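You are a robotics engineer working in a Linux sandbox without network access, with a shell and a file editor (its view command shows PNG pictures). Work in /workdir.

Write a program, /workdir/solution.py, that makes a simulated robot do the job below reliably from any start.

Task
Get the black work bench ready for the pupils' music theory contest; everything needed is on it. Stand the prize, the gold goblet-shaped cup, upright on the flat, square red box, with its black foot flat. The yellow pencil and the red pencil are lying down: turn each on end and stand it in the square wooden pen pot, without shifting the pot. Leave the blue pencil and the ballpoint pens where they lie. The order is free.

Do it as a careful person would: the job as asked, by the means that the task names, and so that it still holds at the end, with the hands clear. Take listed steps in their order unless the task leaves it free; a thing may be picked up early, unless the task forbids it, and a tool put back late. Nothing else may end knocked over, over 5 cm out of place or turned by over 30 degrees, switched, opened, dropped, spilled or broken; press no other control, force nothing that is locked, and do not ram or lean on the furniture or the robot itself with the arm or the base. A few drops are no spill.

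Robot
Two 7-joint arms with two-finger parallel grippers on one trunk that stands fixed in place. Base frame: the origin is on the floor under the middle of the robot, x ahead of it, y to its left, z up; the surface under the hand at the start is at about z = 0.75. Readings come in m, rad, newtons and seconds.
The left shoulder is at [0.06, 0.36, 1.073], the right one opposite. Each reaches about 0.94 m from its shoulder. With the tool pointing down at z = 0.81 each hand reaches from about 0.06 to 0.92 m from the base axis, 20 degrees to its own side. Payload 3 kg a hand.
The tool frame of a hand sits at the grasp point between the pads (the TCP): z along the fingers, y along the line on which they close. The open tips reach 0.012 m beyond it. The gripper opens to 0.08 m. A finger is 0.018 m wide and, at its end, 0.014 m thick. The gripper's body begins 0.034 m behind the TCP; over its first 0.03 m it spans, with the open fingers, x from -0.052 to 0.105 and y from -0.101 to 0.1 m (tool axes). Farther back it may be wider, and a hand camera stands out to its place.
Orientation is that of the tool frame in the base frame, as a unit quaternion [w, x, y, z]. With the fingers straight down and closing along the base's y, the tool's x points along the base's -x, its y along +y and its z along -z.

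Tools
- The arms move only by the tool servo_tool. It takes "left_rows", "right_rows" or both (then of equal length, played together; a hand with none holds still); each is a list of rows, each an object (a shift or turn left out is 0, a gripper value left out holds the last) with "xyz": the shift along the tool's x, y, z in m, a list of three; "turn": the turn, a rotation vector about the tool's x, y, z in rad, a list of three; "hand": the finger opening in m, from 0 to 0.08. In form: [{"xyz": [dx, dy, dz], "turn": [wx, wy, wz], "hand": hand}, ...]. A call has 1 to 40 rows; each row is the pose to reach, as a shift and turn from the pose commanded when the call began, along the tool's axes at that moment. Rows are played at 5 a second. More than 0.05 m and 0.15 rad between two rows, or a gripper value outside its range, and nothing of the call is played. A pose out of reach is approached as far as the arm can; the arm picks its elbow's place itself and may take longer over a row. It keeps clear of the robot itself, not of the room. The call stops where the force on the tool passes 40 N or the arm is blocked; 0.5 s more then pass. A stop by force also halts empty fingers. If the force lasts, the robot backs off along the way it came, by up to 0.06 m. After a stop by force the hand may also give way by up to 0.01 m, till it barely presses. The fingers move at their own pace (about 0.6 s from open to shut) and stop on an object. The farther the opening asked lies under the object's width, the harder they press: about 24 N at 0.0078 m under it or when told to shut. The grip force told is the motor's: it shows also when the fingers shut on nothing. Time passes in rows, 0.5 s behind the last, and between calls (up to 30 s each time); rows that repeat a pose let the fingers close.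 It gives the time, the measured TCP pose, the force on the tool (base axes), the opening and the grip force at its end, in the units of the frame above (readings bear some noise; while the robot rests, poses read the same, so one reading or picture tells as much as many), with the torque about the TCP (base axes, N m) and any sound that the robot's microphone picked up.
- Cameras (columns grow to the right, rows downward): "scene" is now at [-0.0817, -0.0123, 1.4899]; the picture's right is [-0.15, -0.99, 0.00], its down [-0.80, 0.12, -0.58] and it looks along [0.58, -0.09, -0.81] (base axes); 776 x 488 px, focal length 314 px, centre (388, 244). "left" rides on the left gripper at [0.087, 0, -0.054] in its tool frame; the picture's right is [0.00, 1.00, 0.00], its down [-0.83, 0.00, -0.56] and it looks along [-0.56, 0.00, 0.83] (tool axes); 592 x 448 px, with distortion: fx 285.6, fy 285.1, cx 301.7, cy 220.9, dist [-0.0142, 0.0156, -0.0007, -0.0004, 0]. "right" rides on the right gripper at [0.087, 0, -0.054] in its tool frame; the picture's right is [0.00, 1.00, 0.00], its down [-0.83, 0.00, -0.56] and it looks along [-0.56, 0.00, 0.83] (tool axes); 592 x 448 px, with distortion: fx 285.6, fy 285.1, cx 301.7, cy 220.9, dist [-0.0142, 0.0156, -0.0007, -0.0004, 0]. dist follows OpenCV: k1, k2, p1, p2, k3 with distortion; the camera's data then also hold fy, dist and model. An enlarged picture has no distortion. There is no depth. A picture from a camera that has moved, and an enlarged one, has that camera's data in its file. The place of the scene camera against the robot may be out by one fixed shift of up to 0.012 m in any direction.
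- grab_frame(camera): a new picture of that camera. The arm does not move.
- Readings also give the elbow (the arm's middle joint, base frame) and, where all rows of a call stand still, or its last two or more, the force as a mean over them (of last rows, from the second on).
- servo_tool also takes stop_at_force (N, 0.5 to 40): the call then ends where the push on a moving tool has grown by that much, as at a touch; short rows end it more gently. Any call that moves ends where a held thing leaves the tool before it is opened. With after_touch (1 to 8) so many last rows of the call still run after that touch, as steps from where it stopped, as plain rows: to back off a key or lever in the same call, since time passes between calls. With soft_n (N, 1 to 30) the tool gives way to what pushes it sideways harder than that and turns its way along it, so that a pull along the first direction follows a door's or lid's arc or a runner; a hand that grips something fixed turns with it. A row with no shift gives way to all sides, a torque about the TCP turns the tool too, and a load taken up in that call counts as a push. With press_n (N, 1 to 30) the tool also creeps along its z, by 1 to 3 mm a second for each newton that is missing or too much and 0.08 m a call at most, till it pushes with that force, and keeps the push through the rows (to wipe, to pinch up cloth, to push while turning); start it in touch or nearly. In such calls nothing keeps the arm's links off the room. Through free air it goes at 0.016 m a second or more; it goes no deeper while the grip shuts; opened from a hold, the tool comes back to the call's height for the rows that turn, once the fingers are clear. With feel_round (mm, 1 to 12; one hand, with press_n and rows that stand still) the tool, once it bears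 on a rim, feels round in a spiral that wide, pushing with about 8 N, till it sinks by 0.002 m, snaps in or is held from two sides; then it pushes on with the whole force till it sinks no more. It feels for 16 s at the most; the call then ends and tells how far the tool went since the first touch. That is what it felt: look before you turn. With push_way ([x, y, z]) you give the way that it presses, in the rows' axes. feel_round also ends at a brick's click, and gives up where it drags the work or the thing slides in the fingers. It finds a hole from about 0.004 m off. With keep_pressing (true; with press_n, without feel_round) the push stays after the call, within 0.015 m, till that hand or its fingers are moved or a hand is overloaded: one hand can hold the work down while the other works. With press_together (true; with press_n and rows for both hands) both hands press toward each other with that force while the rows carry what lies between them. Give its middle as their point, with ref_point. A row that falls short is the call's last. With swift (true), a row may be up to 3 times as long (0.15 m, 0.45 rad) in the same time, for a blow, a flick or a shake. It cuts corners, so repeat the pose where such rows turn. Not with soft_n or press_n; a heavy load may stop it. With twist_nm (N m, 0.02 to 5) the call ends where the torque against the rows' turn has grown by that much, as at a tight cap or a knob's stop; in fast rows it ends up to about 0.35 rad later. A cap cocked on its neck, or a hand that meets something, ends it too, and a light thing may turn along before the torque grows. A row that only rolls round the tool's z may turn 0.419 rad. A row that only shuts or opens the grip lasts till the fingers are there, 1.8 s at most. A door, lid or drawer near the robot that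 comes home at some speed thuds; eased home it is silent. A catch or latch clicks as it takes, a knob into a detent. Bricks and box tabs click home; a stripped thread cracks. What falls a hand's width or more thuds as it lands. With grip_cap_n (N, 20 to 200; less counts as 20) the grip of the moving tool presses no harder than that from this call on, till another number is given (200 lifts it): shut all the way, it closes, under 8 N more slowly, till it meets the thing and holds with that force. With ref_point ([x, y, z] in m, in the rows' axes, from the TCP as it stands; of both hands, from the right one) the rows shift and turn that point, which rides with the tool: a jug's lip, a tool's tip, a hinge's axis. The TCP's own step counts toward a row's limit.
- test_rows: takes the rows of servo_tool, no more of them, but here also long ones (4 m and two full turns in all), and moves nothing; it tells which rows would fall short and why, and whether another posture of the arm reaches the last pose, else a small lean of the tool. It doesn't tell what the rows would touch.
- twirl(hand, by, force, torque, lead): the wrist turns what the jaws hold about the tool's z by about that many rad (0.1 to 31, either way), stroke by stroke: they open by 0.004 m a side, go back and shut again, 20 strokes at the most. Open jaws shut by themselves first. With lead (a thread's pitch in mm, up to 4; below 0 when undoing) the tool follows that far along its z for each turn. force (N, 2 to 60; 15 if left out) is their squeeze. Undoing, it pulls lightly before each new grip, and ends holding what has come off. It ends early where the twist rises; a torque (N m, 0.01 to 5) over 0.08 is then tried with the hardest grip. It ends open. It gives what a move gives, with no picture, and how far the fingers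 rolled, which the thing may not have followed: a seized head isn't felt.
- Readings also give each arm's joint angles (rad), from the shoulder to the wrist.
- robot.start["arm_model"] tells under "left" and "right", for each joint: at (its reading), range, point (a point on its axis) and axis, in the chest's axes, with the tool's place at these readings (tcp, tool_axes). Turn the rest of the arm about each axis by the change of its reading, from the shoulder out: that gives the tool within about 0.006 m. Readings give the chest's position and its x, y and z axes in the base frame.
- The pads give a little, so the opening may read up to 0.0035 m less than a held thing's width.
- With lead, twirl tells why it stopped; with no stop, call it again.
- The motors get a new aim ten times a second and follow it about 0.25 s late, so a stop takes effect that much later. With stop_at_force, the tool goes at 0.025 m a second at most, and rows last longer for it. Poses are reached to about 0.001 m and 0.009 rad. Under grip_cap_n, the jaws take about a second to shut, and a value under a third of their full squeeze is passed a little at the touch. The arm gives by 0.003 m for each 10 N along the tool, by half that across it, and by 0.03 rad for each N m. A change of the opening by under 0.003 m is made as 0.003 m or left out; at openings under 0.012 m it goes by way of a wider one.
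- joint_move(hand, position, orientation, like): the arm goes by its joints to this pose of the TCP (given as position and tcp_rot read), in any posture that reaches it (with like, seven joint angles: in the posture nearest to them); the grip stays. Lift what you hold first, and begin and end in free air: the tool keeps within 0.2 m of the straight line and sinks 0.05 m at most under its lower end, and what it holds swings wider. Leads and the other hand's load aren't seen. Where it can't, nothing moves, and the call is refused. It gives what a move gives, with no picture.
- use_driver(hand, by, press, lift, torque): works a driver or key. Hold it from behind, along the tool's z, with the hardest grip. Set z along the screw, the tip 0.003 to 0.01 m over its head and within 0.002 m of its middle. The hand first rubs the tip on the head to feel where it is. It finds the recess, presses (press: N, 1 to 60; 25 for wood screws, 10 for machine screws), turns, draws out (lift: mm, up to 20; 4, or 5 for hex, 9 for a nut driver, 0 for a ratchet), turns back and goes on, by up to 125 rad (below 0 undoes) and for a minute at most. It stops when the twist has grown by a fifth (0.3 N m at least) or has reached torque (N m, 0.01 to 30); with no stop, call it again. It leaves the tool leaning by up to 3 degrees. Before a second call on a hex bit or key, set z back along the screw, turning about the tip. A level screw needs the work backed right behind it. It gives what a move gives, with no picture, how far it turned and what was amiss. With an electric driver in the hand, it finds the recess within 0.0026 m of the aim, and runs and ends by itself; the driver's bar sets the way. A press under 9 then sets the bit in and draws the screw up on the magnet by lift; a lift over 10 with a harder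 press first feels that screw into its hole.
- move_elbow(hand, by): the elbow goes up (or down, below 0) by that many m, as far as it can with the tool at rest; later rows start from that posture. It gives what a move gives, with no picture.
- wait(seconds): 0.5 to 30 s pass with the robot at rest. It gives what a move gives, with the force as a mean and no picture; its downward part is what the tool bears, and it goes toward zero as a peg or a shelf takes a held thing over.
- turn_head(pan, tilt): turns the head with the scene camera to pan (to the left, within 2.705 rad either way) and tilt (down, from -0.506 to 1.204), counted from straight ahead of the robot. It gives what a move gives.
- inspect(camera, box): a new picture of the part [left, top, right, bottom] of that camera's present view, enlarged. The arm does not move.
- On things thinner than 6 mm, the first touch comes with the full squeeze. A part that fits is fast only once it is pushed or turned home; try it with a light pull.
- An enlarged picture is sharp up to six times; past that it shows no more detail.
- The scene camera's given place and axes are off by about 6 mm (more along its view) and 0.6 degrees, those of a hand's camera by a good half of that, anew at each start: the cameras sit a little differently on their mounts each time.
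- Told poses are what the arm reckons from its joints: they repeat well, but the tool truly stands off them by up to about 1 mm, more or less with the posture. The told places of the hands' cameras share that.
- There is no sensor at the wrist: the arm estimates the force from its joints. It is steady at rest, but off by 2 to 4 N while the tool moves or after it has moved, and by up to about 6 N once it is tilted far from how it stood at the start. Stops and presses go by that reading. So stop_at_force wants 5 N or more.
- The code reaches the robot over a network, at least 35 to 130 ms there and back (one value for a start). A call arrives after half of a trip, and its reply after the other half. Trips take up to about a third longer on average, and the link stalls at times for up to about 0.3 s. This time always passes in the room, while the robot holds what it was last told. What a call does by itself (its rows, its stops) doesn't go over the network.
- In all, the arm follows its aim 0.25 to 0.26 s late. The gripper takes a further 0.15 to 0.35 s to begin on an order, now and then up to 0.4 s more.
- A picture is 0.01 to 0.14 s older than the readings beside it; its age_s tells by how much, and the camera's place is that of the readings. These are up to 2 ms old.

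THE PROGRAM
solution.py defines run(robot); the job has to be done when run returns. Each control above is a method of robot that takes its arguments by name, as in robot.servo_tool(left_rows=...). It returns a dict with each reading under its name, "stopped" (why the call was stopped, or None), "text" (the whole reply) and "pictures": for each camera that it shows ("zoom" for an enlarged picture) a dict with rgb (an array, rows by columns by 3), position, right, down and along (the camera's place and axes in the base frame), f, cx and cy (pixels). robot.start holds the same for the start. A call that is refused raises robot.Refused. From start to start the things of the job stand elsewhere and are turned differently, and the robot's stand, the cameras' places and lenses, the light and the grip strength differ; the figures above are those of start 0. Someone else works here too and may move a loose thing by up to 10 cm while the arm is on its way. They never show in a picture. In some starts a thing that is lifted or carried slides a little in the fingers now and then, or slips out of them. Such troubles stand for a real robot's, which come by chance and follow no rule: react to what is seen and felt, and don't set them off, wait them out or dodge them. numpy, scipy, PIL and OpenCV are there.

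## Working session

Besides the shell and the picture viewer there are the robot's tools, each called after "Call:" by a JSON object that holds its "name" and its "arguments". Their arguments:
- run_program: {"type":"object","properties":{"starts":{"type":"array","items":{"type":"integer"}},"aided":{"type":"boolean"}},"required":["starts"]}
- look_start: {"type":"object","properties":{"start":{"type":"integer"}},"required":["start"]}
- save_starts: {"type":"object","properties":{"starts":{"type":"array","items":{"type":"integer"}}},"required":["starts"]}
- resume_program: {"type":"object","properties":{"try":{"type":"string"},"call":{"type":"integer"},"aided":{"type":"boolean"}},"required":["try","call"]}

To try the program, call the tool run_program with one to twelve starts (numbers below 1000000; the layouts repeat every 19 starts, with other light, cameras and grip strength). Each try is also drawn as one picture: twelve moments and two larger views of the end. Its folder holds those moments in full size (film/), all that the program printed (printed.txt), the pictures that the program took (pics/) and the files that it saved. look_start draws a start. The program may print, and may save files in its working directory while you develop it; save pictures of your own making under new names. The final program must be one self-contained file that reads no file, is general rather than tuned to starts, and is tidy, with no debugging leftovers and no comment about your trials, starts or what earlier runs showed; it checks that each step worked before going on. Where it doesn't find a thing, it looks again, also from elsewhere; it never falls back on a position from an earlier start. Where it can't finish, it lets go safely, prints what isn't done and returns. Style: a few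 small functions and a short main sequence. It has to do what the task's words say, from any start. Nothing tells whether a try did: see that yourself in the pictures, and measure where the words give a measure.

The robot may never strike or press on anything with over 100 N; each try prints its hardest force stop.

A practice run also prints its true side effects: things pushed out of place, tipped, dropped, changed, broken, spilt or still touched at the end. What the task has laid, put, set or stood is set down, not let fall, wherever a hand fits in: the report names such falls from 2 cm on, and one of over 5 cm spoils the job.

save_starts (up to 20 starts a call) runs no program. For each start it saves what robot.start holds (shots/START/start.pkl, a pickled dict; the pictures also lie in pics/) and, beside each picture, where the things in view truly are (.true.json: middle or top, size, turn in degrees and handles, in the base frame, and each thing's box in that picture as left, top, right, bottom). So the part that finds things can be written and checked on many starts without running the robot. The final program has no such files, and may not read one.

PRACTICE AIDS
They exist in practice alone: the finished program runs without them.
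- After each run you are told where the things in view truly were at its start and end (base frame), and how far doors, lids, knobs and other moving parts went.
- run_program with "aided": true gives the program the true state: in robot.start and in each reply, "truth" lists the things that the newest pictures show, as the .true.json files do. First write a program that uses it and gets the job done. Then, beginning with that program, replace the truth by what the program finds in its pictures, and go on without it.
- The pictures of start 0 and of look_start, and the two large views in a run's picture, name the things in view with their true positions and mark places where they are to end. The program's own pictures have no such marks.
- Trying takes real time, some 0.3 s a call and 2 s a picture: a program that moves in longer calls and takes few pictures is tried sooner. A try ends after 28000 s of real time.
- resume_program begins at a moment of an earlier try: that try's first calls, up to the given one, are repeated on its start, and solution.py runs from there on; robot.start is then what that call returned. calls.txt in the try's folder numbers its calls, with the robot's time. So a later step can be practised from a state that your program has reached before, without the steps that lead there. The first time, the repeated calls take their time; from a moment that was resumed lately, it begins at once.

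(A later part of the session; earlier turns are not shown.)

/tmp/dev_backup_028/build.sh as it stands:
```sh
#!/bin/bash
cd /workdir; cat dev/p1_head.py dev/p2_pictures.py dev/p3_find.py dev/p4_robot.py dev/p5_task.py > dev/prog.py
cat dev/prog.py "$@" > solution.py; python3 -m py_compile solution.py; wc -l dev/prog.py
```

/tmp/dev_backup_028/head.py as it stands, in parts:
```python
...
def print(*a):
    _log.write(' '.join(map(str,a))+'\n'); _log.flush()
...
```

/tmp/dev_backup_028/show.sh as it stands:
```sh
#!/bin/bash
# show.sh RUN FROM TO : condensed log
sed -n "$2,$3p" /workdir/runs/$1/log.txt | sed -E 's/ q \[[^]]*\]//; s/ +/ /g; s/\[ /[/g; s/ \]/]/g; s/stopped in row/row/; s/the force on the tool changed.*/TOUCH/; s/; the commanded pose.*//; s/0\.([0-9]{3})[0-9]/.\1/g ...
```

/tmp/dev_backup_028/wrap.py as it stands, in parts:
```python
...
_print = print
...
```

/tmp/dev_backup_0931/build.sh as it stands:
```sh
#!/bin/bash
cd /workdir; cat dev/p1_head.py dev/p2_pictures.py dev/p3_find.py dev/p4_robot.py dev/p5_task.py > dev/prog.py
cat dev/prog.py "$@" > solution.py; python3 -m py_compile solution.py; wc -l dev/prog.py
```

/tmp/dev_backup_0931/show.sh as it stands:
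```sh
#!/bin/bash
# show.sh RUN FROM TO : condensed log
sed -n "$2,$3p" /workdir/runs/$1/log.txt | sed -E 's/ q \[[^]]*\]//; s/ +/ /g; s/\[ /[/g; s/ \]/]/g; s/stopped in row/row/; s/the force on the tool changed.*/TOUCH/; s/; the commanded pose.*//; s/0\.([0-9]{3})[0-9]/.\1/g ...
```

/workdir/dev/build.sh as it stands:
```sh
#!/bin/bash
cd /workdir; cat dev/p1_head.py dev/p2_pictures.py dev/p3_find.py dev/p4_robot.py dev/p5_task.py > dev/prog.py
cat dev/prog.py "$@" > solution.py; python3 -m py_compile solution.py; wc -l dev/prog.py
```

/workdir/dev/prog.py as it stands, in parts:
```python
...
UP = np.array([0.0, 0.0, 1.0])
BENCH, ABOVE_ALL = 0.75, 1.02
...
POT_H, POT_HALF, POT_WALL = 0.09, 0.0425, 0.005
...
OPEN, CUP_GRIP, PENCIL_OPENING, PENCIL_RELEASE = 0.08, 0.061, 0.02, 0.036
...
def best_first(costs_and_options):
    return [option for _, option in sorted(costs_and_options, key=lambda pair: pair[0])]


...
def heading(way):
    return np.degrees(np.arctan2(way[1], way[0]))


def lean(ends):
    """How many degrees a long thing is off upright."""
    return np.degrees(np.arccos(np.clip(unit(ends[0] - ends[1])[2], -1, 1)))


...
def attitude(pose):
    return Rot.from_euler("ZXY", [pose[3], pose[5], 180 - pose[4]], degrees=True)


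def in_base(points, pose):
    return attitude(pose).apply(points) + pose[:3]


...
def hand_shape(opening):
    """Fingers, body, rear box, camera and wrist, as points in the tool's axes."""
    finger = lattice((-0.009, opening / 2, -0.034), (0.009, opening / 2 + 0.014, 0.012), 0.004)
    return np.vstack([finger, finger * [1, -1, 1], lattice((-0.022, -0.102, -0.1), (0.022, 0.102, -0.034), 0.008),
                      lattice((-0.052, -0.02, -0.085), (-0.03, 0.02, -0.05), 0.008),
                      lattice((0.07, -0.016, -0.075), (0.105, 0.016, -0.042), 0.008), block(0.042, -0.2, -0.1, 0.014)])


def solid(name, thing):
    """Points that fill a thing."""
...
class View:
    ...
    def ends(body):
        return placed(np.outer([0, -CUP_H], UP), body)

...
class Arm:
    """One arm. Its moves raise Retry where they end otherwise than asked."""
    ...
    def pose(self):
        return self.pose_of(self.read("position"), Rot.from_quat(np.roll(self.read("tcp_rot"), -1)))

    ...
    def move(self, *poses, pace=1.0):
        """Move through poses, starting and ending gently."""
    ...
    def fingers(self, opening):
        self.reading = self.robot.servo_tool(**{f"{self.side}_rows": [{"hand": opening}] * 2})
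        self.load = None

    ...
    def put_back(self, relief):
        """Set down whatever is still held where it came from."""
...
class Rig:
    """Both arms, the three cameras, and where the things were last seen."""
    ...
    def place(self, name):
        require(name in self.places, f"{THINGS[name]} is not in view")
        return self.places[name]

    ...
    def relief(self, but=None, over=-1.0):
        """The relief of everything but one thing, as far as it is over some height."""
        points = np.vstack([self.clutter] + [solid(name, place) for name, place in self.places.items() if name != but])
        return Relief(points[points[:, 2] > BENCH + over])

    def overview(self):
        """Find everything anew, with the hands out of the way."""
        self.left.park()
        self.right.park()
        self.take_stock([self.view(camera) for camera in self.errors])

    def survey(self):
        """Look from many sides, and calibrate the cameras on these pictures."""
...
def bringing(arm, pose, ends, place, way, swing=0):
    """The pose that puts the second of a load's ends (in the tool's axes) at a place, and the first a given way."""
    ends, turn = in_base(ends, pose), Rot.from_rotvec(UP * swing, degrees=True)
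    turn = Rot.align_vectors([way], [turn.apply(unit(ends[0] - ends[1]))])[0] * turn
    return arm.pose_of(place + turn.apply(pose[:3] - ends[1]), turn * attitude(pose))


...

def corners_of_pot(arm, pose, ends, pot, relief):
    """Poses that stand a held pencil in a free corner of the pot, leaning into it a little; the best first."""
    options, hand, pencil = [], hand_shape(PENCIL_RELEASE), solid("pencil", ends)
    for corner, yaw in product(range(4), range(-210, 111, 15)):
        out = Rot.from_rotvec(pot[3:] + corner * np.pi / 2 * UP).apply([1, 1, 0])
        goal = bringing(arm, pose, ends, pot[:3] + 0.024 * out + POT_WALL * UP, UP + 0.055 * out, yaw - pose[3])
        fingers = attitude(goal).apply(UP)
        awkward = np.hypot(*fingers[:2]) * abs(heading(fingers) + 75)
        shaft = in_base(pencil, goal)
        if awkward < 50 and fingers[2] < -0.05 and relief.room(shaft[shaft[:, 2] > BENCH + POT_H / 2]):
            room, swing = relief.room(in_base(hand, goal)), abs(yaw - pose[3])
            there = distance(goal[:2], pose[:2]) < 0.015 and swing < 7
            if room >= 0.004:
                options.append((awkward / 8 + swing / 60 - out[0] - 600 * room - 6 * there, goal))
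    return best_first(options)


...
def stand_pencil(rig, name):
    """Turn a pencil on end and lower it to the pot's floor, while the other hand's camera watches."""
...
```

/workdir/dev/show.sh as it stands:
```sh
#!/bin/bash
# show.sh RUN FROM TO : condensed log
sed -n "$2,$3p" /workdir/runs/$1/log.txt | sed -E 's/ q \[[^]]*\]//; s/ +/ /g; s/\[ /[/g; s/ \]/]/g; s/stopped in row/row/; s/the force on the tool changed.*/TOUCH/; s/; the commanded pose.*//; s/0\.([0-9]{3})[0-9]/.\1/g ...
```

View /tmp/a.png

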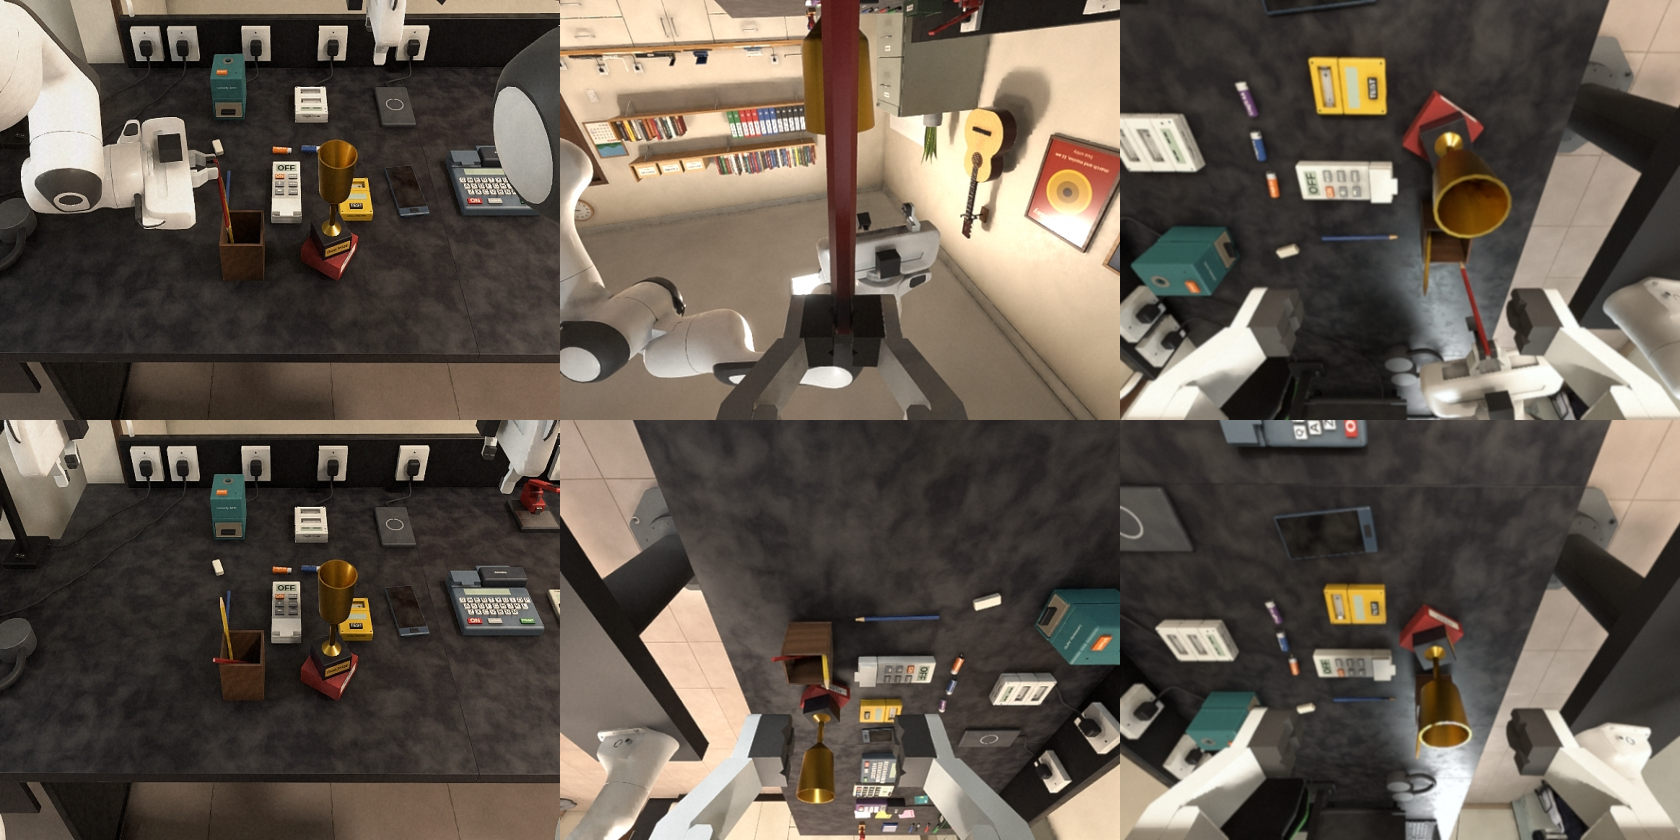

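```bash
cd /workdir; sed -n 145,162p runs/031_start70020/calls.txt | cut -c1-200; head -3 runs/031_start70020/calls.txt | cut -c1-200; grep -n "CAL" runs/031_start70020/log.txt; sed -n 134,141p runs/031_start70020/log.txt | cut -c1-330
```

```text
145 236.3 s test_rows
146 241.3 s servo_tool
147 241.3 s inspect
148 241.5 s inspect
149 241.7 s inspect
150 242.2 s test_rows
151 243.4 s servo_tool
152 248.3 s servo_tool
153 250.2 s servo_tool
154 251.4 s servo_tool
155 252.9 s servo_tool
156 254.9 s servo_tool
157 257.4 s servo_tool
158 260.9 s joint_move
159 262.0 s servo_tool
160 264.2 s joint_move
161 264.3 s inspect
162 264.5 s inspect
1 1.2 s turn_head
2 2.4 s servo_tool
3 5.3 s joint_move
14:CAL {'left': [1, -1, 2, 0, 2, -5], 'right': [0, 1, -3, -5, -3, -1], 'scene': [4, -6, -12, 8, 6, -3]}
111:CAL {'left': [1, 0, 2, -1, 2, -5], 'right': [-1, 1, -3, -4, -3, -1], 'scene': [6, -6, -12, 9, 8, -3]}
163:CAL {'left': [2, 0, 3, -1, 3, -7], 'right': [0, 1, -2, -5, -3, -1], 'scene': [3, -7, -10, 9, 5, -4]}
202:CAL {'left': [2, 0, 3, 0, 3, -6], 'right': [0, 0, -2, -4, -3, -1], 'scene': [3, -7, -10, 10, 6, -3]}
255:CAL {'left': [1, 0, 3, -1, 3, -6], 'right': [0, 1, -2, -4, -3, -1], 'scene': [4, -6, -9, 8, 7, -2]}
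299:CAL {'left': [2, 0, 4, -1, 3, -6], 'right': [0, 1, -1, -5, -3, -1], 'scene': [3, -7, -9, 9, 6, -3]}
353:CAL {'left': [1, -1, 2, 1, 3, -5], 'right': [-1, 1, -3, -5, -3, 0], 'scene': [4, -6, -12, 9, 6, -2]}
     see 59 red [0.5593 0.1107 0.943 ] lean 4 hd 141 99/52/153  0.3s
     see 59 pot [0.5878 0.0787 0.795 ] yaw 360.3 70/0/32  0.1s
150 test 12 ok
151 243.4 l 3 [0.5535 0.1193 0.999 ] [-75.4  86.3   2.8] F [-0.7, 3.9, 0.2] w 0.0061 32.3 q [-2.2 -0.2  2.4  2.4  2.   1.4 -2.6]   
152 248.3 l 20 [0.5536 0.1191 0.909 ] [-74.9  86.3   2.8] F [-2.8, 4.6, 1.4] w 0.0061 32.1 q [-2.3 -0.5  2.4  2.4  2.1  1.7 -2.7] 7  
153 250.2 l 29 [0.5545 0.1196 0.9022] [-74.8  86.6   2.8] F [-4.0, 4.6, 1.9] w 0.0061 32.0 q [-2.3 -0.6  2.4  2.4  2.1  1.7 -2.7] 7 stopped in row 6 (left hand): the force on the tool changed by as much as was asked; the commanded pose now li 
154 251.4 l 25 [0.5535 0.1199 0.9024] [-74.8  86.6   2.7] F [-2.5, 5.3, 0.5] w 0.0061 32.4 q [-2.3 -0.6  2.4  2.4  2.1  1.7 -2.7] 7 stopped in row 3 (left hand): the force on the tool changed by as much as was asked; the commanded pose now li 
155 252.9 l 2 [0.5536 0.1199 0.9024] [-74.7  86.5   2.7] F [-2.2, 5.1, -0.2] w 0.036 0.0 q [-2.3 -0.6  2.4  2.4  2.1  1.7 -2.7]   
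```

```bash
cd /workdir; cat > dev/exp1.py <<'E'

# ---- experiment
np.set_printoptions(precision=4, suppress=True, linewidth=200)
def tell(robot, tag):
    r = robot.grab_frame(camera="scene")
    for t in r.get("truth") or []:
        if t["name"] in ("pencil", "pen pot") and t["centre"][2] > 0.78:
            print(tag, "%.1f" % r.get("t", 0), {k: v for k, v in t.items() if k in ("name", "centre", "tilt", "yaw")})
def run(robot):
    arm = Arm(robot, "left")
    tell(robot, "held")
    arm.fingers(0.036); tell(robot, "open")
    robot.wait(seconds=0.5); tell(robot, "wait")
    robot.wait(seconds=2); tell(robot, "wait")
    arm.move(arm.pose + np.r_[attitude(arm.pose).apply(-0.06 * UP), 0, 0, 0], pace=0.5); tell(robot, "back")
    robot.wait(seconds=3); tell(robot, "wait")
E
dev/build.sh dev/exp1.py
```

```text
915 dev/prog.py
```

Call:
{"name": "resume_program", "arguments": {"try": "031_start70020", "call": 154, "aided": true}}

```text
start 70020: the program crashed; ended at 251 s after 1 calls; force stops 0; side effects: pencil red is still touched; picture: runs/032_start70020/film.png
truly, at the start (base frame, m): cup trophy middle [0.444, -0.221, 0.85], turned -68.0 degrees; medal box middle [0.608, -0.102, 0.767], turned 148.0 degrees; pencil middle [0.76, 0.202, 0.754], turned -6.0 degrees; pen pot top [0.59, 0.08, 0.755], turned 0.0 degrees; pencil middle [0.76, 0.167, 0.754], turned -2.0 degrees; battery tester test key middle [0.713, -0.17, 0.774], slid to -0.0 (shut 0.0, open 0.003); mobile phone home key middle [0.716, -0.307, 0.759], slid to -0.0 (shut 0.0, open 0.001); battery tester middle [0.748, -0.17, 0.761], turned -90.0 degrees; label printer power key middle [0.724, -0.444, 0.776], slid to -0.0 (shut 0.0, open 0.003); mobile phone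 middle [0.78, -0.3, 0.754], turned -84.0 degrees; label printer letter z key middle [0.749, -0.442, 0.776], slid to -0.0 (shut 0.0, open 0.003); pen pot middle [0.59, 0.08, 0.795], turned 0.0 degrees; battery tester bay spring middle [0.78, -0.145, 0.768], slid to -0.0 (shut 0.0, open 0.003); label printer letter a key middle [0.767, -0.437, 0.776], slid to -0.0 (shut 0.0, open 0.003); label printer letter x key middle [0.749, -0.459, 0.776], slid to -0.0 (shut 0.0, open 0.003); label printer clear key middle [0.724, -0.49, 0.776], slid to -0.0 (shut 0.0, open 0.003)
truly, at the end (base frame, m): cup trophy middle [0.604, -0.102, 0.885], turned -68.0 degrees; medal box middle [0.608, -0.102, 0.767], turned 148.0 degrees; pencil middle [0.623, 0.113, 0.835], turned -146.0 degrees; pencil middle [0.562, 0.104, 0.835], turned 141.0 degrees; pen pot middle [0.59, 0.08, 0.795], turned 0.0 degrees; air conditioner remote battery cover middle [0.704, -0.01, 0.78], turned to 0.0 degrees (shut 0.0, open 115.0); pencil middle [0.76, 0.132, 0.754], turned 2.0 degrees; air conditioner remote cooler key middle [0.752, 0.006, 0.774], slid to -0.0 (shut 0.0, open 0.003); air conditioner remote timer key middle [0.752, -0.026, 0.774], slid to -0.0 (shut 0.0, open 0.003); air conditioner remote warmer key middle [0.776, 0.006, 0.774], slid to -0.0 (shut 0.0, open 0.003); air conditioner remote middle [0.77, -0.01, 0.761], turned -90.0 degrees; air conditioner remote swing key middle [0.776, -0.026, 0.774], slid to -0.0 (shut 0.0, open 0.003); air conditioner remote power key middle [0.8, 0.006, 0.774], slid to -0.0 (shut 0.0, open 0.003); air conditioner remote mode key middle [0.8, -0.026, 0.774], slid to -0.0 (shut 0.0, open 0.003); battery tester test key middle [0.713, -0.17, 0.774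], slid to -0.0 (shut 0.0, open 0.003); battery tester bay spring middle [0.78, -0.145, 0.768], slid to -0.0 (shut 0.0, open 0.003)
truly, parts that move: battery tester test key slides from 0 (shut) to 3 (open) mm: -0 at the start, -0 to -0 on the way, -0 at the end; mobile phone home key slides from 0 (shut) to 1 (open) mm: -0 at the start, -0 to -0 on the way, -0 at the end; label printer power key slides from 0 (shut) to 3 (open) mm: -0 at the start, -0 to -0 on the way, -0 at the end; label printer letter z key slides from 0 (shut) to 3 (open) mm: -0 at the start, -0 to -0 on the way, -0 at the end; battery tester bay spring slides from 0 (shut) to 3 (open) mm: -0 at the start, -0 to -0 on the way, -0 at the end; label printer letter a key slides from 0 (shut) to 3 (open) mm: -0 at the start, -0 to -0 on the way, -0 at the end; label printer letter x key slides from 0 (shut) to 3 (open) mm: -0 at the start, -0 to -0 on the way, -0 at the end; label printer clear key slides from 0 (shut) to 3 (open) mm: -0 at the start, -0 to -0 on the way, -0 at the end
held 0.0 {'name': 'pencil', 'centre': [0.623, 0.113, 0.835], 'yaw': -146.0, 'tilt': 88}
Traceback (most recent call last):
  File "solution.py", line 926, in run
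    tell(robot, "held")
    ~~~~^^^^^^^^^^^^^^^
  File "solution.py", line 922, in tell
    if t["name"] in ("pencil", "pen pot") and t["centre"][2] > 0.78:
                                              ~^^^^^^^^^^
KeyError: 'centre'
```

```bash
cd /workdir; sed -i 's/if t\["name"\] in ("pencil", "pen pot") and t\["centre"\]\[2\] > 0.78:/if t["name"] == "pencil" and "centre" in t and t["centre"][2] > 0.78 and t["centre"][0] < 0.61:/' dev/exp1.py; dev/build.sh dev/exp1.py
```

```text
915 dev/prog.py
```

Call:
{"name": "resume_program", "arguments": {"try": "031_start70020", "call": 154, "aided": true}}

```text
start 70020: the program ran to its end; ended at 262 s after 11 calls; force stops 0; side effects: none; picture: runs/033_start70020/film.png
truly, at the start (base frame, m): cup trophy middle [0.444, -0.221, 0.85], turned -68.0 degrees; medal box middle [0.608, -0.102, 0.767], turned 148.0 degrees; pencil middle [0.76, 0.202, 0.754], turned -6.0 degrees; pen pot top [0.59, 0.08, 0.755], turned 0.0 degrees; pencil middle [0.76, 0.167, 0.754], turned -2.0 degrees; battery tester test key middle [0.713, -0.17, 0.774], slid to -0.0 (shut 0.0, open 0.003); mobile phone home key middle [0.716, -0.307, 0.759], slid to -0.0 (shut 0.0, open 0.001); battery tester middle [0.748, -0.17, 0.761], turned -90.0 degrees; label printer power key middle [0.724, -0.444, 0.776], slid to -0.0 (shut 0.0, open 0.003); mobile phone middle [0.78, -0.3, 0.754], turned -84.0 degrees; label printer letter z key middle [0.749, -0.442, 0.776], slid to -0.0 (shut 0.0, open 0.003); pen pot middle [0.59, 0.08, 0.795], turned 0.0 degrees; battery tester bay spring middle [0.78, -0.145, 0.768], slid to -0.0 (shut 0.0, open 0.003); label printer letter a key middle [0.767, -0.437, 0.776],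 slid to -0.0 (shut 0.0, open 0.003); label printer letter x key middle [0.749, -0.459, 0.776], slid to -0.0 (shut 0.0, open 0.003); label printer clear key middle [0.724, -0.49, 0.776], slid to -0.0 (shut 0.0, open 0.003)
truly, at the end (base frame, m): cup trophy middle [0.604, -0.102, 0.885], turned -68.0 degrees; medal box middle [0.608, -0.102, 0.767], turned 148.0 degrees; pencil middle [0.623, 0.113, 0.835], turned -146.0 degrees; pencil middle [0.584, 0.086, 0.809], turned 135.0 degrees; pen pot middle [0.59, 0.08, 0.795], turned 0.0 degrees; pencil middle [0.76, 0.132, 0.754], turned 2.0 degrees; air conditioner remote battery cover middle [0.704, -0.01, 0.78], turned to 0.0 degrees (shut 0.0, open 115.0); air conditioner remote cooler key middle [0.752, 0.006, 0.774], slid to -0.0 (shut 0.0, open 0.003); air conditioner remote warmer key middle [0.776, 0.006, 0.774], slid to -0.0 (shut 0.0, open 0.003); air conditioner remote timer key middle [0.752, -0.026, 0.774], slid to -0.0 (shut 0.0, open 0.003); air conditioner remote middle [0.77, -0.01, 0.761], turned -90.0 degrees; air conditioner remote swing key middle [0.776, -0.026, 0.774], slid to -0.0 (shut 0.0, open 0.003); air conditioner remote power key middle [0.8, 0.006, 0.774], slid to -0.0 (shut 0.0, open 0.003); air conditioner remote mode key middle [0.8, -0.026, 0.774], slid to -0.0 (shut 0.0, open 0.003); battery tester test key middle [0.713, -0.17, 0.774], slid to -0.0 (shut 0.0, open 0.003); battery tester middle [0.748, -0.17, 0.761], turned -90.0 degrees
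truly, parts that move: battery tester test key slides from 0 (shut) to 3 (open) mm: -0 at the start, -0 to -0 on the way, -0 at the end; mobile phone home key slides from 0 (shut) to 1 (open) mm: -0 at the start, -0 to -0 on the way, -0 at the end; label printer power key slides from 0 (shut) to 3 (open) mm: -0 at the start, -0 to -0 on the way, -0 at the end; label printer letter z key slides from 0 (shut) to 3 (open) mm: -0 at the start, -0 to -0 on the way, -0 at the end; battery tester bay spring slides from 0 (shut) to 3 (open) mm: -0 at the start, -0 to -0 on the way, -0 at the end; label printer letter a key slides from 0 (shut) to 3 (open) mm: -0 at the start, -0 to -0 on the way, -0 at the end; label printer letter x key slides from 0 (shut) to 3 (open) mm: -0 at the start, -0 to -0 on the way, -0 at the end; label printer clear key slides from 0 (shut) to 3 (open) mm: -0 at the start, -0 to -0 on the way, -0 at the end
held 0.0 {'name': 'pencil', 'centre': [0.562, 0.104, 0.835], 'yaw': 141.0, 'tilt': 89}
open 0.0 {'name': 'pencil', 'centre': [0.584, 0.086, 0.809], 'yaw': 135.0, 'tilt': 93}
wait 0.0 {'name': 'pencil', 'centre': [0.584, 0.086, 0.809], 'yaw': 135.0, 'tilt': 93}
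wait 0.0 {'name': 'pencil', 'centre': [0.584, 0.086, 0.809], 'yaw': 135.0, 'tilt': 93}
back 0.0 {'name': 'pencil', 'centre': [0.584, 0.086, 0.809], 'yaw': 135.0, 'tilt': 93}
wait 0.0 {'name': 'pencil', 'centre': [0.584, 0.086, 0.809], 'yaw': 135.0, 'tilt': 93}
```

```bash
cd /workdir; cat > dev/exp2.py <<'E'

# ---- experiment
np.set_printoptions(precision=4, suppress=True, linewidth=200)
def tell(robot, tag):
    r = robot.grab_frame(camera="scene")
    for t in r.get("truth") or []:
        if t["name"] == "pencil" and "centre" in t and t["centre"][2] > 0.78 and t["centre"][0] < 0.61:
            print(tag, t["centre"], t["yaw"])
def run(robot):
    arm = Arm(robot, "left")
    tell(robot, "held")
    arm.fingers(0.012); tell(robot, "open12")
    robot.wait(seconds=0.5); tell(robot, "wait")
    for o in (0.015, 0.018, 0.022, 0.028, 0.036):
        arm.fingers(o); tell(robot, "open %s" % o)
    arm.move(arm.pose + np.r_[attitude(arm.pose).apply(-0.06 * UP), 0, 0, 0], pace=0.5); tell(robot, "back")
    robot.wait(seconds=3); tell(robot, "wait")
E
dev/build.sh dev/exp2.py
```

```text
915 dev/prog.py
```

Call:
{"name": "resume_program", "arguments": {"try": "031_start70020", "call": 154, "aided": true}}

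```text
start 70020: the program ran to its end; ended at 266 s after 19 calls; force stops 0; side effects: none; picture: runs/034_start70020/film.png
truly, at the start (base frame, m): cup trophy middle [0.444, -0.221, 0.85], turned -68.0 degrees; medal box middle [0.608, -0.102, 0.767], turned 148.0 degrees; pencil middle [0.76, 0.202, 0.754], turned -6.0 degrees; pen pot top [0.59, 0.08, 0.755], turned 0.0 degrees; pencil middle [0.76, 0.167, 0.754], turned -2.0 degrees; battery tester test key middle [0.713, -0.17, 0.774], slid to -0.0 (shut 0.0, open 0.003); mobile phone home key middle [0.716, -0.307, 0.759], slid to -0.0 (shut 0.0, open 0.001); battery tester middle [0.748, -0.17, 0.761], turned -90.0 degrees; label printer power key middle [0.724, -0.444, 0.776], slid to -0.0 (shut 0.0, open 0.003); mobile phone middle [0.78, -0.3, 0.754], turned -84.0 degrees; label printer letter z key middle [0.749, -0.442, 0.776], slid to -0.0 (shut 0.0, open 0.003); pen pot middle [0.59, 0.08, 0.795], turned 0.0 degrees; battery tester bay spring middle [0.78, -0.145, 0.768], slid to -0.0 (shut 0.0, open 0.003); label printer letter a key middle [0.767, -0.437, 0.776], slid to -0.0 (shut 0.0, open 0.003); label printer letter x key middle [0.749, -0.459, 0.776], slid to -0.0 (shut 0.0, open 0.003); label printer clear key middle [0.724, -0.49, 0.776], slid to -0.0 (shut 0.0, open 0.003)
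truly, at the end (base frame, m): cup trophy middle [0.604, -0.102, 0.885], turned -68.0 degrees; medal box middle [0.608, -0.102, 0.767], turned 148.0 degrees; pencil middle [0.623, 0.113, 0.835], turned -146.0 degrees; pencil middle [0.558, 0.112, 0.833], turned 126.0 degrees; pen pot middle [0.59, 0.08, 0.795], turned 0.0 degrees; pencil middle [0.76, 0.132, 0.754], turned 2.0 degrees; air conditioner remote battery cover middle [0.704, -0.01, 0.78], turned to 0.0 degrees (shut 0.0, open 115.0); air conditioner remote cooler key middle [0.752, 0.006, 0.774], slid to -0.0 (shut 0.0, open 0.003); air conditioner remote warmer key middle [0.776, 0.006, 0.774], slid to -0.0 (shut 0.0, open 0.003); air conditioner remote timer key middle [0.752, -0.026, 0.774], slid to -0.0 (shut 0.0, open 0.003); air conditioner remote middle [0.77, -0.01, 0.761], turned -90.0 degrees; air conditioner remote swing key middle [0.776, -0.026, 0.774], slid to -0.0 (shut 0.0, open 0.003); air conditioner remote power key middle [0.8, 0.006, 0.774], slid to -0.0 (shut 0.0, open 0.003); air conditioner remote mode key middle [0.8, -0.026, 0.774], slid to -0.0 (shut 0.0, open 0.003); battery tester test key middle [0.713, -0.17, 0.774], slid to -0.0 (shut 0.0, open 0.003); battery tester middle [0.748, -0.17, 0.761], turned -90.0 degrees
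truly, parts that move: battery tester test key slides from 0 (shut) to 3 (open) mm: -0 at the start, -0 to -0 on the way, -0 at the end; mobile phone home key slides from 0 (shut) to 1 (open) mm: -0 at the start, -0 to -0 on the way, -0 at the end; label printer power key slides from 0 (shut) to 3 (open) mm: -0 at the start, -0 to -0 on the way, -0 at the end; label printer letter z key slides from 0 (shut) to 3 (open) mm: -0 at the start, -0 to -0 on the way, -0 at the end; battery tester bay spring slides from 0 (shut) to 3 (open) mm: -0 at the start, -0 to -0 on the way, -0 at the end; label printer letter a key slides from 0 (shut) to 3 (open) mm: -0 at the start, -0 to -0 on the way, -0 at the end; label printer letter x key slides from 0 (shut) to 3 (open) mm: -0 at the start, -0 to -0 on the way, -0 at the end; label printer clear key slides from 0 (shut) to 3 (open) mm: -0 at the start, -0 to -0 on the way, -0 at the end
held [0.562, 0.104, 0.835] 141.0
open12 [0.558, 0.112, 0.834] 124.0
wait [0.558, 0.112, 0.834] 124.0
open 0.015 [0.558, 0.112, 0.833] 126.0
open 0.018 [0.558, 0.112, 0.833] 126.0
open 0.022 [0.558, 0.112, 0.833] 126.0
open 0.028 [0.558, 0.112, 0.833] 126.0
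open 0.036 [0.558, 0.112, 0.833] 126.0
back [0.558, 0.112, 0.833] 126.0
wait [0.558, 0.112, 0.833] 126.0
```

```bash
cd /workdir; cat > dev/tip.py <<'E'

# ---- stress test: stand the red pencil tip down, over and over, with different releases
import random as _random
_rng = _random.Random()
_grasps = pencil_grasps
def pencil_grasps(rig, arm, pencil, relief, tall):
    for cost, (ends, *style) in _grasps(rig, arm, pencil, relief, tall):
        yield cost + (100 if lean(pencil) > 80 and ends[0, 0] < ends[1, 0] else 0) + _rng.uniform(0, 3), (ends, *style)
_bias = [0] * 4
_src = '''
def corners_of_pot(arm, pose, ends, pot, relief):
    options, hand, pencil = [], hand_shape(PENCIL_RELEASE), solid("pencil", ends)
    for corner, yaw in product(range(4), range(-210, 111, 15)):
        out = Rot.from_rotvec(pot[3:] + corner * np.pi / 2 * UP).apply([1, 1, 0])
        goal = bringing(arm, pose, ends, pot[:3] + 0.024 * out + POT_WALL * UP, UP + 0.055 * out, yaw - pose[3])
        fingers = attitude(goal).apply(UP)
        awkward = np.hypot(*fingers[:2]) * abs(heading(fingers) + 75)
        shaft = in_base(pencil, goal)
        if awkward < 50 and fingers[2] < -0.05 and relief.room(shaft[shaft[:, 2] > BENCH + POT_H / 2]):
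            room, swing = relief.room(in_base(hand, goal)), abs(yaw - pose[3])
            if room >= 0.004:
                options.append((awkward / 8 + swing / 60 - 600 * room + _bias[int(heading(out) // 90) % 4], goal))
    return best_first(options)
'''
exec(_src)
_variant = [0]; _info = {}
def _release(self):
    _info['hand'] = np.round(self.pose[3:5]); e = in_base(self.load_ends, self.pose); _info['hd'] = round(heading(e[0] - e[1])); _info['foot'] = round(1000 * (e[1, 2] - BENCH))
    for o in VARIANTS[_variant[0]]:
        self.fingers(o)
Arm.release = _release
VARIANTS = [(0.036,), (0.012, 0.036)]
def _run(robot):
    rig = Rig(robot); rig.survey()
    for k in range(12):
        _variant[0] = k % len(VARIANTS); _info.clear()
        if k % len(VARIANTS) == 0:
            _bias[:] = [_rng.uniform(0, 8) for _ in range(4)]
        try:
            stand_pencil(rig, 'red'); rig.overview()
            p = rig.place('red')
            _print('v%d' % _variant[0], _info.get('hand'), 'hd', _info.get('hd'), 'foot', _info.get('foot'), '-> lean %.0f hd %.0f' % (lean(p), heading(p[0] - p[1])))
        except Retry as problem:
            _print('x', str(problem)[:50])
            for arm in (rig.left, rig.right):
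                arm.put_back(rig.relief(but=arm.load))
            rig.overview()
E
dev/build.sh dev/wrap.py dev/tip.py
```

```text
915 dev/prog.py
```

Call:
{"name": "run_program", "arguments": {"starts": [1,2,5]}}

```text
start 1: the program ran to its end; ended at 306 s after 228 calls; force stops 0; side effects: none; picture: runs/035_start1/film.png
truly, at the start (base frame, m): cup trophy middle [0.494, -0.011, 0.85], turned -154.0 degrees; medal box middle [0.541, -0.335, 0.767], turned 4.0 degrees; pencil middle [0.76, 0.252, 0.754], turned -6.0 degrees; pencil middle [0.76, 0.217, 0.754], turned -2.0 degrees; battery tester test key middle [0.713, -0.12, 0.774], slid to -0.0 (shut 0.0, open 0.003); pen pot middle [0.59, 0.13, 0.795], turned 0.0 degrees; battery tester middle [0.748, -0.12, 0.761], turned -90.0 degrees; battery tester bay spring middle [0.78, -0.095, 0.768], slid to -0.0 (shut 0.0, open 0.003); mobile phone home key middle [0.716, -0.257, 0.759], slid to -0.0 (shut 0.0, open 0.001); air conditioner remote battery cover middle [0.704, 0.04, 0.78], turned to 0.0 degrees (shut 0.0, open 115.0); mobile phone middle [0.78, -0.25, 0.754], turned -84.0 degrees; air conditioner remote timer key middle [0.752, 0.024, 0.774], slid to -0.0 (shut 0.0, open 0.003); air conditioner remote swing key middle [0.776, 0.024, 0.774], slid to -0.0 (shut 0.0, open 0.003); air conditioner remote mode key middle [0.8, 0.024, 0.774], slid to -0.0 (shut 0.0, open 0.003); air conditioner remote cooler key middle [0.752, 0.056, 0.774], slid to -0.0 (shut 0.0, open 0.003); air conditioner remote warmer key middle [0.776, 0.056, 0.774], slid to -0.0 (shut 0.0, open 0.003)
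truly, at the end (base frame, m): cup trophy middle [0.494, -0.011, 0.85], turned -154.0 degrees; medal box middle [0.541, -0.335, 0.767], turned 4.0 degrees; pencil middle [0.76, 0.252, 0.754], turned -6.0 degrees; pencil middle [0.583, 0.137, 0.808], turned 135.0 degrees; label printer power key middle [0.724, -0.394, 0.776], slid to -0.0 (shut 0.0, open 0.003); label printer letter z key middle [0.749, -0.392, 0.776], slid to -0.0 (shut 0.0, open 0.003); label printer letter x key middle [0.749, -0.409, 0.776], slid to -0.0 (shut 0.0, open 0.003); label printer clear key middle [0.724, -0.44, 0.776], slid to -0.0 (shut 0.0, open 0.003); label printer letter a key middle [0.767, -0.387, 0.776], slid to -0.0 (shut 0.0, open 0.003); label printer letter c key middle [0.749, -0.426, 0.776], slid to -0.0 (shut 0.0, open 0.003); label printer letter s key middle [0.767, -0.404, 0.776], slid to -0.0 (shut 0.0, open 0.003); label printer letter v key middle [0.749, -0.443, 0.776], slid to -0.0 (shut 0.0, open 0.003); label printer letter d key middle [0.767, -0.421, 0.776], slid to -0.0 (shut 0.0, open 0.003); label printer letter q key middle [0.785, -0.382, 0.776], slid to -0.0 (shut 0.0, open 0.003); label printer letter w key middle [0.785, -0.399, 0.776], slid to -0.0 (shut 0.0, open 0.003); label printer letter f key middle [0.767, -0.438, 0.776], slid to -0.0 (shut 0.0, open 0.003)
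truly, parts that move: battery tester test key slides from 0 (shut) to 3 (open) mm: -0 at the start, -0 to -0 on the way, -0 at the end; battery tester bay spring slides from 0 (shut) to 3 (open) mm: -0 at the start, -0 to -0 on the way, -0 at the end; mobile phone home key slides from 0 (shut) to 1 (open) mm: -0 at the start, -0 to -0 on the way, -0 at the end; air conditioner remote battery cover turns from 0 (shut) to 115 (open) degrees: 0 at the start, 0 to 0 on the way, 0 at the end; air conditioner remote timer key slides from 0 (shut) to 3 (open) mm: -0 at the start, -0 to -0 on the way, -0 at the end; air conditioner remote swing key slides from 0 (shut) to 3 (open) mm: -0 at the start, -0 to -0 on the way, -0 at the end; air conditioner remote mode key slides from 0 (shut) to 3 (open) mm: -0 at the start, -0 to -0 on the way, -0 at the end; air conditioner remote cooler key slides from 0 (shut) to 3 (open) mm: -0 at the start, -0 to -0 on the way, -0 at the end
v0 [-75.  86.] hd 138 foot 20 -> lean 51 hd 132
x the planned grasp no longer fits the red pencil
x the planned grasp no longer fits the red pencil
x the planned grasp no longer fits the red pencil
x the planned grasp no longer fits the red pencil
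x the planned grasp no longer fits the red pencil
x the planned grasp no longer fits the red pencil
x the planned grasp no longer fits the red pencil
x the planned grasp no longer fits the red pencil
x the planned grasp no longer fits the red pencil
x the planned grasp no longer fits the red pencil
x the planned grasp no longer fits the red pencil

start 2: the program ran to its end; ended at 657 s after 452 calls; force stops 0; side effects: none; picture: runs/035_start2/film.png
truly, at the start (base frame, m): cup trophy middle [0.625, -0.112, 0.85], turned -175.0 degrees; medal box middle [0.455, -0.067, 0.767], turned 70.0 degrees; pencil middle [0.76, 0.152, 0.754], turned -6.0 degrees; pencil middle [0.76, 0.117, 0.754], turned -2.0 degrees; pen pot middle [0.59, 0.03, 0.795], turned 0.0 degrees; battery tester test key middle [0.713, -0.22, 0.774], slid to -0.0 (shut 0.0, open 0.003); battery tester middle [0.748, -0.22, 0.761], turned -90.0 degrees; air conditioner remote battery cover middle [0.704, -0.06, 0.78], turned to 0.0 degrees (shut 0.0, open 115.0); mobile phone home key middle [0.716, -0.357, 0.759], slid to -0.0 (shut 0.0, open 0.001); air conditioner remote timer key middle [0.752, -0.076, 0.774], slid to -0.0 (shut 0.0, open 0.003); pencil middle [0.76, 0.082, 0.754], turned 2.0 degrees; air conditioner remote cooler key middle [0.752, -0.044, 0.774], slid to -0.0 (shut 0.0, open 0.003); air conditioner remote swing key middle [0.776, -0.076, 0.774], slid to -0.0 (shut 0.0, open 0.003); mobile phone middle [0.78, -0.35, 0.754], turned -84.0 degrees; air conditioner remote middle [0.77, -0.06, 0.761], turned -90.0 degrees; air conditioner remote warmer key middle [0.776, -0.044, 0.774], slid to -0.0 (shut 0.0, open 0.003)
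truly, at the end (base frame, m): cup trophy middle [0.625, -0.112, 0.85], turned -175.0 degrees; medal box middle [0.455, -0.067, 0.767], turned 70.0 degrees; pencil middle [0.76, 0.152, 0.754], turned -6.0 degrees; pencil middle [0.574, 0.054, 0.819], turned 12.0 degrees; mobile phone home key middle [0.716, -0.357, 0.759], slid to -0.0 (shut 0.0, open 0.001); label printer power key middle [0.724, -0.494, 0.776], slid to -0.0 (shut 0.0, open 0.003); battery tester test key middle [0.713, -0.22, 0.774], slid to -0.0 (shut 0.0, open 0.003); mobile phone middle [0.78, -0.35, 0.754], turned -84.0 degrees; label printer clear key middle [0.724, -0.54, 0.776], slid to -0.0 (shut 0.0, open 0.003); battery tester middle [0.748, -0.22, 0.761], turned -90.0 degrees; battery tester bay spring middle [0.78, -0.195, 0.768], slid to -0.0 (shut 0.0, open 0.003); label printer battery cover middle [0.851, -0.505, 0.782], turned to 0.0 degrees (shut 0.0, open 115.0); headphones middle [0.622, 0.595, 0.77], turned 100.0 degrees; label printer print key middle [0.724, -0.615, 0.776], slid to -0.0 (shut 0.0, open 0.003); label printer middle [0.812, -0.56, 0.771], turned -90.0 degrees
truly, parts that move: battery tester test key slides from 0 (shut) to 3 (open) mm: -0 at the start, -0 to -0 on the way, -0 at the end; air conditioner remote battery cover turns from 0 (shut) to 115 (open) degrees: 0 at the start, 0 to 0 on the way, 0 at the end; mobile phone home key slides from 0 (shut) to 1 (open) mm: -0 at the start, -0 to -0 on the way, -0 at the end; air conditioner remote timer key slides from 0 (shut) to 3 (open) mm: -0 at the start, -0 to -0 on the way, -0 at the end; air conditioner remote cooler key slides from 0 (shut) to 3 (open) mm: -0 at the start, -0 to -0 on the way, -0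 at the end; air conditioner remote swing key slides from 0 (shut) to 3 (open) mm: -0 at the start, -0 to -0 on the way, -0 at the end; air conditioner remote warmer key slides from 0 (shut) to 3 (open) mm: -0 at the start, -0 to -0 on the way, -0 at the end; air conditioner remote mode key slides from 0 (shut) to 3 (open) mm: -0 at the start, -0 to -0 on the way, -0 at the end
v0 [105. -76.] hd 43 foot 5 -> lean 5 hd 20
v1 [-75.  27.] hd -138 foot 4 -> lean 5 hd -110
v0 [105. -43.] hd 43 foot 6 -> lean 10 hd 49
v1 [-75.  46.] hd 44 foot 4 -> lean 7 hd 81
v0 [105. -40.] hd 42 foot 4 -> lean 12 hd 55
v1 [-75.  50.] hd 40 foot 5 -> lean 10 hd 58
v0 [-210.  -42.] hd -45 foot 4 -> lean 9 hd -34
v1 [-75.  47.] hd 47 foot 6 -> lean 9 hd 84
v0 [105. -48.] hd 133 foot 3 -> lean 11 hd 140
v1 [105. -49.] hd 136 foot 4 -> lean 11 hd 150
x stopped in row 10 (left hand): the held thing left
x the red pencil is not in view

start 5: the program ran to its end; ended at 636 s after 473 calls; force stops 0; side effects: none; picture: runs/035_start5/film.png
truly, at the start (base frame, m): cup trophy middle [0.444, -0.221, 0.85], turned -68.0 degrees; medal box middle [0.608, -0.102, 0.767], turned 148.0 degrees; pencil middle [0.76, 0.202, 0.754], turned -6.0 degrees; pencil middle [0.76, 0.167, 0.754], turned -2.0 degrees; battery tester test key middle [0.713, -0.17, 0.774], slid to -0.0 (shut 0.0, open 0.003); pen pot middle [0.59, 0.08, 0.795], turned 0.0 degrees; air conditioner remote battery cover middle [0.704, -0.01, 0.78], turned to 0.0 degrees (shut 0.0, open 115.0); battery tester middle [0.748, -0.17, 0.761], turned -90.0 degrees; mobile phone home key middle [0.716, -0.307, 0.759], slid to -0.0 (shut 0.0, open 0.001); air conditioner remote timer key middle [0.752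, -0.026, 0.774], slid to -0.0 (shut 0.0, open 0.003); air conditioner remote cooler key middle [0.752, 0.006, 0.774], slid to -0.0 (shut 0.0, open 0.003); air conditioner remote swing key middle [0.776, -0.026, 0.774], slid to -0.0 (shut 0.0, open 0.003); mobile phone middle [0.78, -0.3, 0.754], turned -84.0 degrees
truly, at the end (base frame, m): cup trophy middle [0.444, -0.221, 0.85], turned -68.0 degrees; medal box middle [0.608, -0.102, 0.767], turned 148.0 degrees; pencil middle [0.76, 0.202, 0.754], turned -6.0 degrees; pencil middle [0.559, 0.113, 0.833], turned 132.0 degrees; label printer power key middle [0.724, -0.444, 0.776], slid to -0.0 (shut 0.0, open 0.003); label printer letter z key middle [0.749, -0.442, 0.776], slid to -0.0 (shut 0.0, open 0.003); label printer letter a key middle [0.767, -0.437, 0.776], slid to -0.0 (shut 0.0, open 0.003); mobile phone home key middle [0.716, -0.307, 0.759], slid to -0.0 (shut 0.0, open 0.001); label printer letter q key middle [0.785, -0.432, 0.776], slid to -0.0 (shut 0.0, open 0.003); label printer clear key middle [0.724, -0.49, 0.776], slid to -0.0 (shut 0.0, open 0.003); label printer letter w key middle [0.785, -0.449, 0.776], slid to -0.0 (shut 0.0, open 0.003); mobile phone middle [0.78, -0.3, 0.754], turned -84.0 degrees; battery tester test key middle [0.713, -0.17, 0.774], slid to -0.0 (shut 0.0, open 0.003); label printer battery cover middle [0.851, -0.455, 0.782], turned to 0.0 degrees (shut 0.0, open 115.0); label printer print key middle [0.724, -0.565, 0.776], slid to -0.0 (shut 0.0, open 0.003); label printer middle [0.812, -0.51, 0.771], turned -90.0 degrees
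truly, parts that move: battery tester test key slides from 0 (shut) to 3 (open) mm: -0 at the start, -0 to -0 on the way, -0 at the end; air conditioner remote battery cover turns from 0 (shut) to 115 (open) degrees: 0 at the start, 0 to 0 on the way, 0 at the end; mobile phone home key slides from 0 (shut) to 1 (open) mm: -0 at the start, -0 to -0 on the way, -0 at the end; air conditioner remote timer key slides from 0 (shut) to 3 (open) mm: -0 at the start, -0 to -0 on the way, -0 at the end; air conditioner remote cooler key slides from 0 (shut) to 3 (open) mm: -0 at the start, -0 to -0 on the way, -0 at the end; air conditioner remote swing key slides from 0 (shut) to 3 (open) mm: -0 at the start, -0 to -0 on the way, -0 at the end; label printer power key slides from 0 (shut) to 3 (open) mm: -0 at the start, -0 to -0 on the way, -0 at the end; label printer letter z key slides from 0 (shut) to 3 (open) mm: -0 at the start, -0 to -0 on the way, -0 at the end
x the planned grasp no longer fits the red pencil
v1 [-75.  63.] hd -134 foot 25 -> lean 6 hd -95
v0 [105. -43.] hd 137 foot 24 -> lean 10 hd 137
v1 [105. -48.] hd 135 foot 23 -> lean 10 hd 133
v0 [105. -40.] hd -44 foot 23 -> lean 11 hd -49
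v1 [-75.  48.] hd 141 foot 21 -> lean 52 hd 135
v0 [105. -60.] hd 48 foot 21 -> lean 13 hd 50
v1 [-75.  48.] hd 42 foot 23 -> lean 11 hd 42
v0 [-75.  43.] hd -136 foot 21 -> lean 13 hd -133
v1 [105. -43.] hd -133 foot 23 -> lean 9 hd -108
v0 [-90.  41.] hd -50 foot 24 -> lean 17 hd -48
v1 [-75.  55.] hd 140 foot 25 -> lean 13 hd 131
```

```bash
cd /workdir; grep -n "see.*red\|PRINT" runs/035_start1/log.txt | cut -c1-120 | head -24; dev/show.sh 035_start1 38 62
```

```text
18:     see 8 red [0.7708 0.2173 0.7541] lean 90 hd -2 135/166/132/167/163/0/131/140/32  1.4s
25:     see 11 red [0.7701 0.216  0.7545] lean 89 hd -2 82/158/143  0.4s
29:     see 14 red [0.7688 0.2162 0.755 ] lean 89 hd -2 74/154/113  0.4s
36:     see 17 red [0.5604 0.1579 0.9404] lean 5 hd 141 72/118/136  0.4s
40:     see 20 red [0.5605 0.1571 0.9406] lean 3 hd 146 110/107/150  0.4s
57:     see 23 red [0.5628 0.1372 0.811 ] lean 51 hd 132 90/101/0  0.3s
65:     see 26 red [0.5795 0.1436 0.7966] lean 51 hd 133 111/117/18  0.4s
74:     see 29 red [0.5634 0.1375 0.8109] lean 51 hd 132 92/99/0  0.3s
80:     see 32 red [0.5745 0.1496 0.8039] lean 51 hd 135 75/107/59  0.4s
90:     see 35 red [0.5631 0.1375 0.8114] lean 51 hd 132 93/112/0  0.3s
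98:     see 38 red [0.579  0.1435 0.7968] lean 51 hd 133 112/121/0  0.4s
107:     see 41 red [0.5623 0.1383 0.8127] lean 51 hd 133 94/104/0  0.3s
113:     see 44 red [0.575  0.1504 0.8011] lean 50 hd 135 98/90/45  0.3s
122:     see 47 red [0.5621 0.1383 0.8125] lean 51 hd 133 92/96/0  0.3s
128:     see 50 red [0.5734 0.1507 0.8054] lean 52 hd 133 71/106/72  0.4s
138:     see 53 red [0.5631 0.1373 0.8109] lean 51 hd 132 91/99/0  0.4s
144:     see 56 red [0.5731 0.152  0.8031] lean 50 hd 135 97/95/50  0.4s
154:     see 59 red [0.5631 0.1377 0.8114] lean 51 hd 132 95/109/0  0.4s
160:     see 62 red [0.5792 0.1439 0.7965] lean 51 hd 133 113/123/-1  0.4s
170:     see 65 red [0.563  0.1378 0.8114] lean 51 hd 132 91/114/-1  0.3s
176:     see 68 red [0.5732 0.1515 0.8029] lean 50 hd 135 97/97/56  0.3s
185:     see 71 red [0.563  0.1377 0.8112] lean 51 hd 132 91/102/0  0.3s
191:     see 74 red [0.5797 0.1437 0.7963] lean 52 hd 133 113/118/14  0.3s
202:     see 77 red [0.5633 0.1378 0.8112] lean 51 hd 132 93/97/0  0.3s
45 test 12 ok
46 83.2 l 7 [.557 0.165 0.974] [-74.6 84.2 2.] F [1.3, 2.6, 0.3] w .006 39.2 
 see 20 red [.560 .157 .940] lean 3 hd 146 110/107/150 0.4s
 see 20 pot [.589 .129 0.795] yaw 91.2 34/0/57 0.1s
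50 test 12 ok
51 85.5 l 3 [.557 .165 .975] [-75.1 85.7 2.] F [0.4, 3.9, 1.3] w .006 39.4 
52 90.6 l 20 [0.558 .165 .886] [-75. 85.8 2.6] F [2.8, 3.1, 1.1] w .006 38.7 7 
53 92.8 l 29 [.558 .165 0.873] [-75. 85.8 2.6] F [0.5, 3.4, 2.6] w .006 39.0 7 row 8 (left hand): TOUCH
54 93.9 l 20 [.558 .166 0.873] [-75. 85.8 2.6] F [1.0, 3.8, 2.8] w .006 38.6 7 row 3 (left hand): TOUCH
55 95.3 l 2 [.558 .166 0.873] [-75. 85.8 2.6] F [1.1, 3.5, 2.3] w .035 0.1 
56 97.4 l 7 [.542 .223 .877] [-74.9 85.7 2.6] F [0.9, 4.1, 2.2] w .035 0.1 
57 100.2 l 11 [.542 .223 1.1196] [-75. 85.7 2.5] F [3.1, 2.8, 2.1] w .035 0.1 
58 103.9 l 0 [.659 .359 1.1299] [-89.9 4.9 0.1] F [-1.0, 0.9, 3.6] w .035 0.0 
59 106.3 r 0 [.659 -.359 1.1291] [90. 5.1 0.1] F [-0.2, 0.9, 1.1] w .080 0.0 
60 107.5 r 3 [.660 -.360 1.1308] [89.9 5.1 0.1] F [-0.9, -0.9, 3.0] w .080 0.1 
 see 23 pot [.590 0.134 0.795] yaw 91.6 33/65/33 0.1s
 see 23 box [.539 -.328 0.767] yaw 3.7 18/41/73 0.1s
 see 23 cup [.492 -.011 0.85] lean 0 hd 0 0.1s
 see 23 yellow [.772 .251 0.754] lean 90 hd -5 -21/146/108 0.4s
 see 23 red [.562 .137 0.811] lean 51 hd 132 90/101/0 0.3s
64 111.7 r 10 [0.67 -0.143 1.139] [90. 0.1 0.1] F [-0.2, -0.2, 0.4] w .080 0.1 
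65 test 8 ok
66 test 20 left hand would fall short: row 17, 18, 19, 20 (row 17: joint 2, 7 at its end (1 is at the shoulder); short by 0.031 m and 0.017 rad; another posture of the ar
67 test 20 left hand would fall short: row 16, 17, 18, 19, 20 (row 16: joint 2, 7 at its end (1 is at the shoulder); short by 0.002 m and 0.297 rad; another posture of th
68 test 20 ok
```

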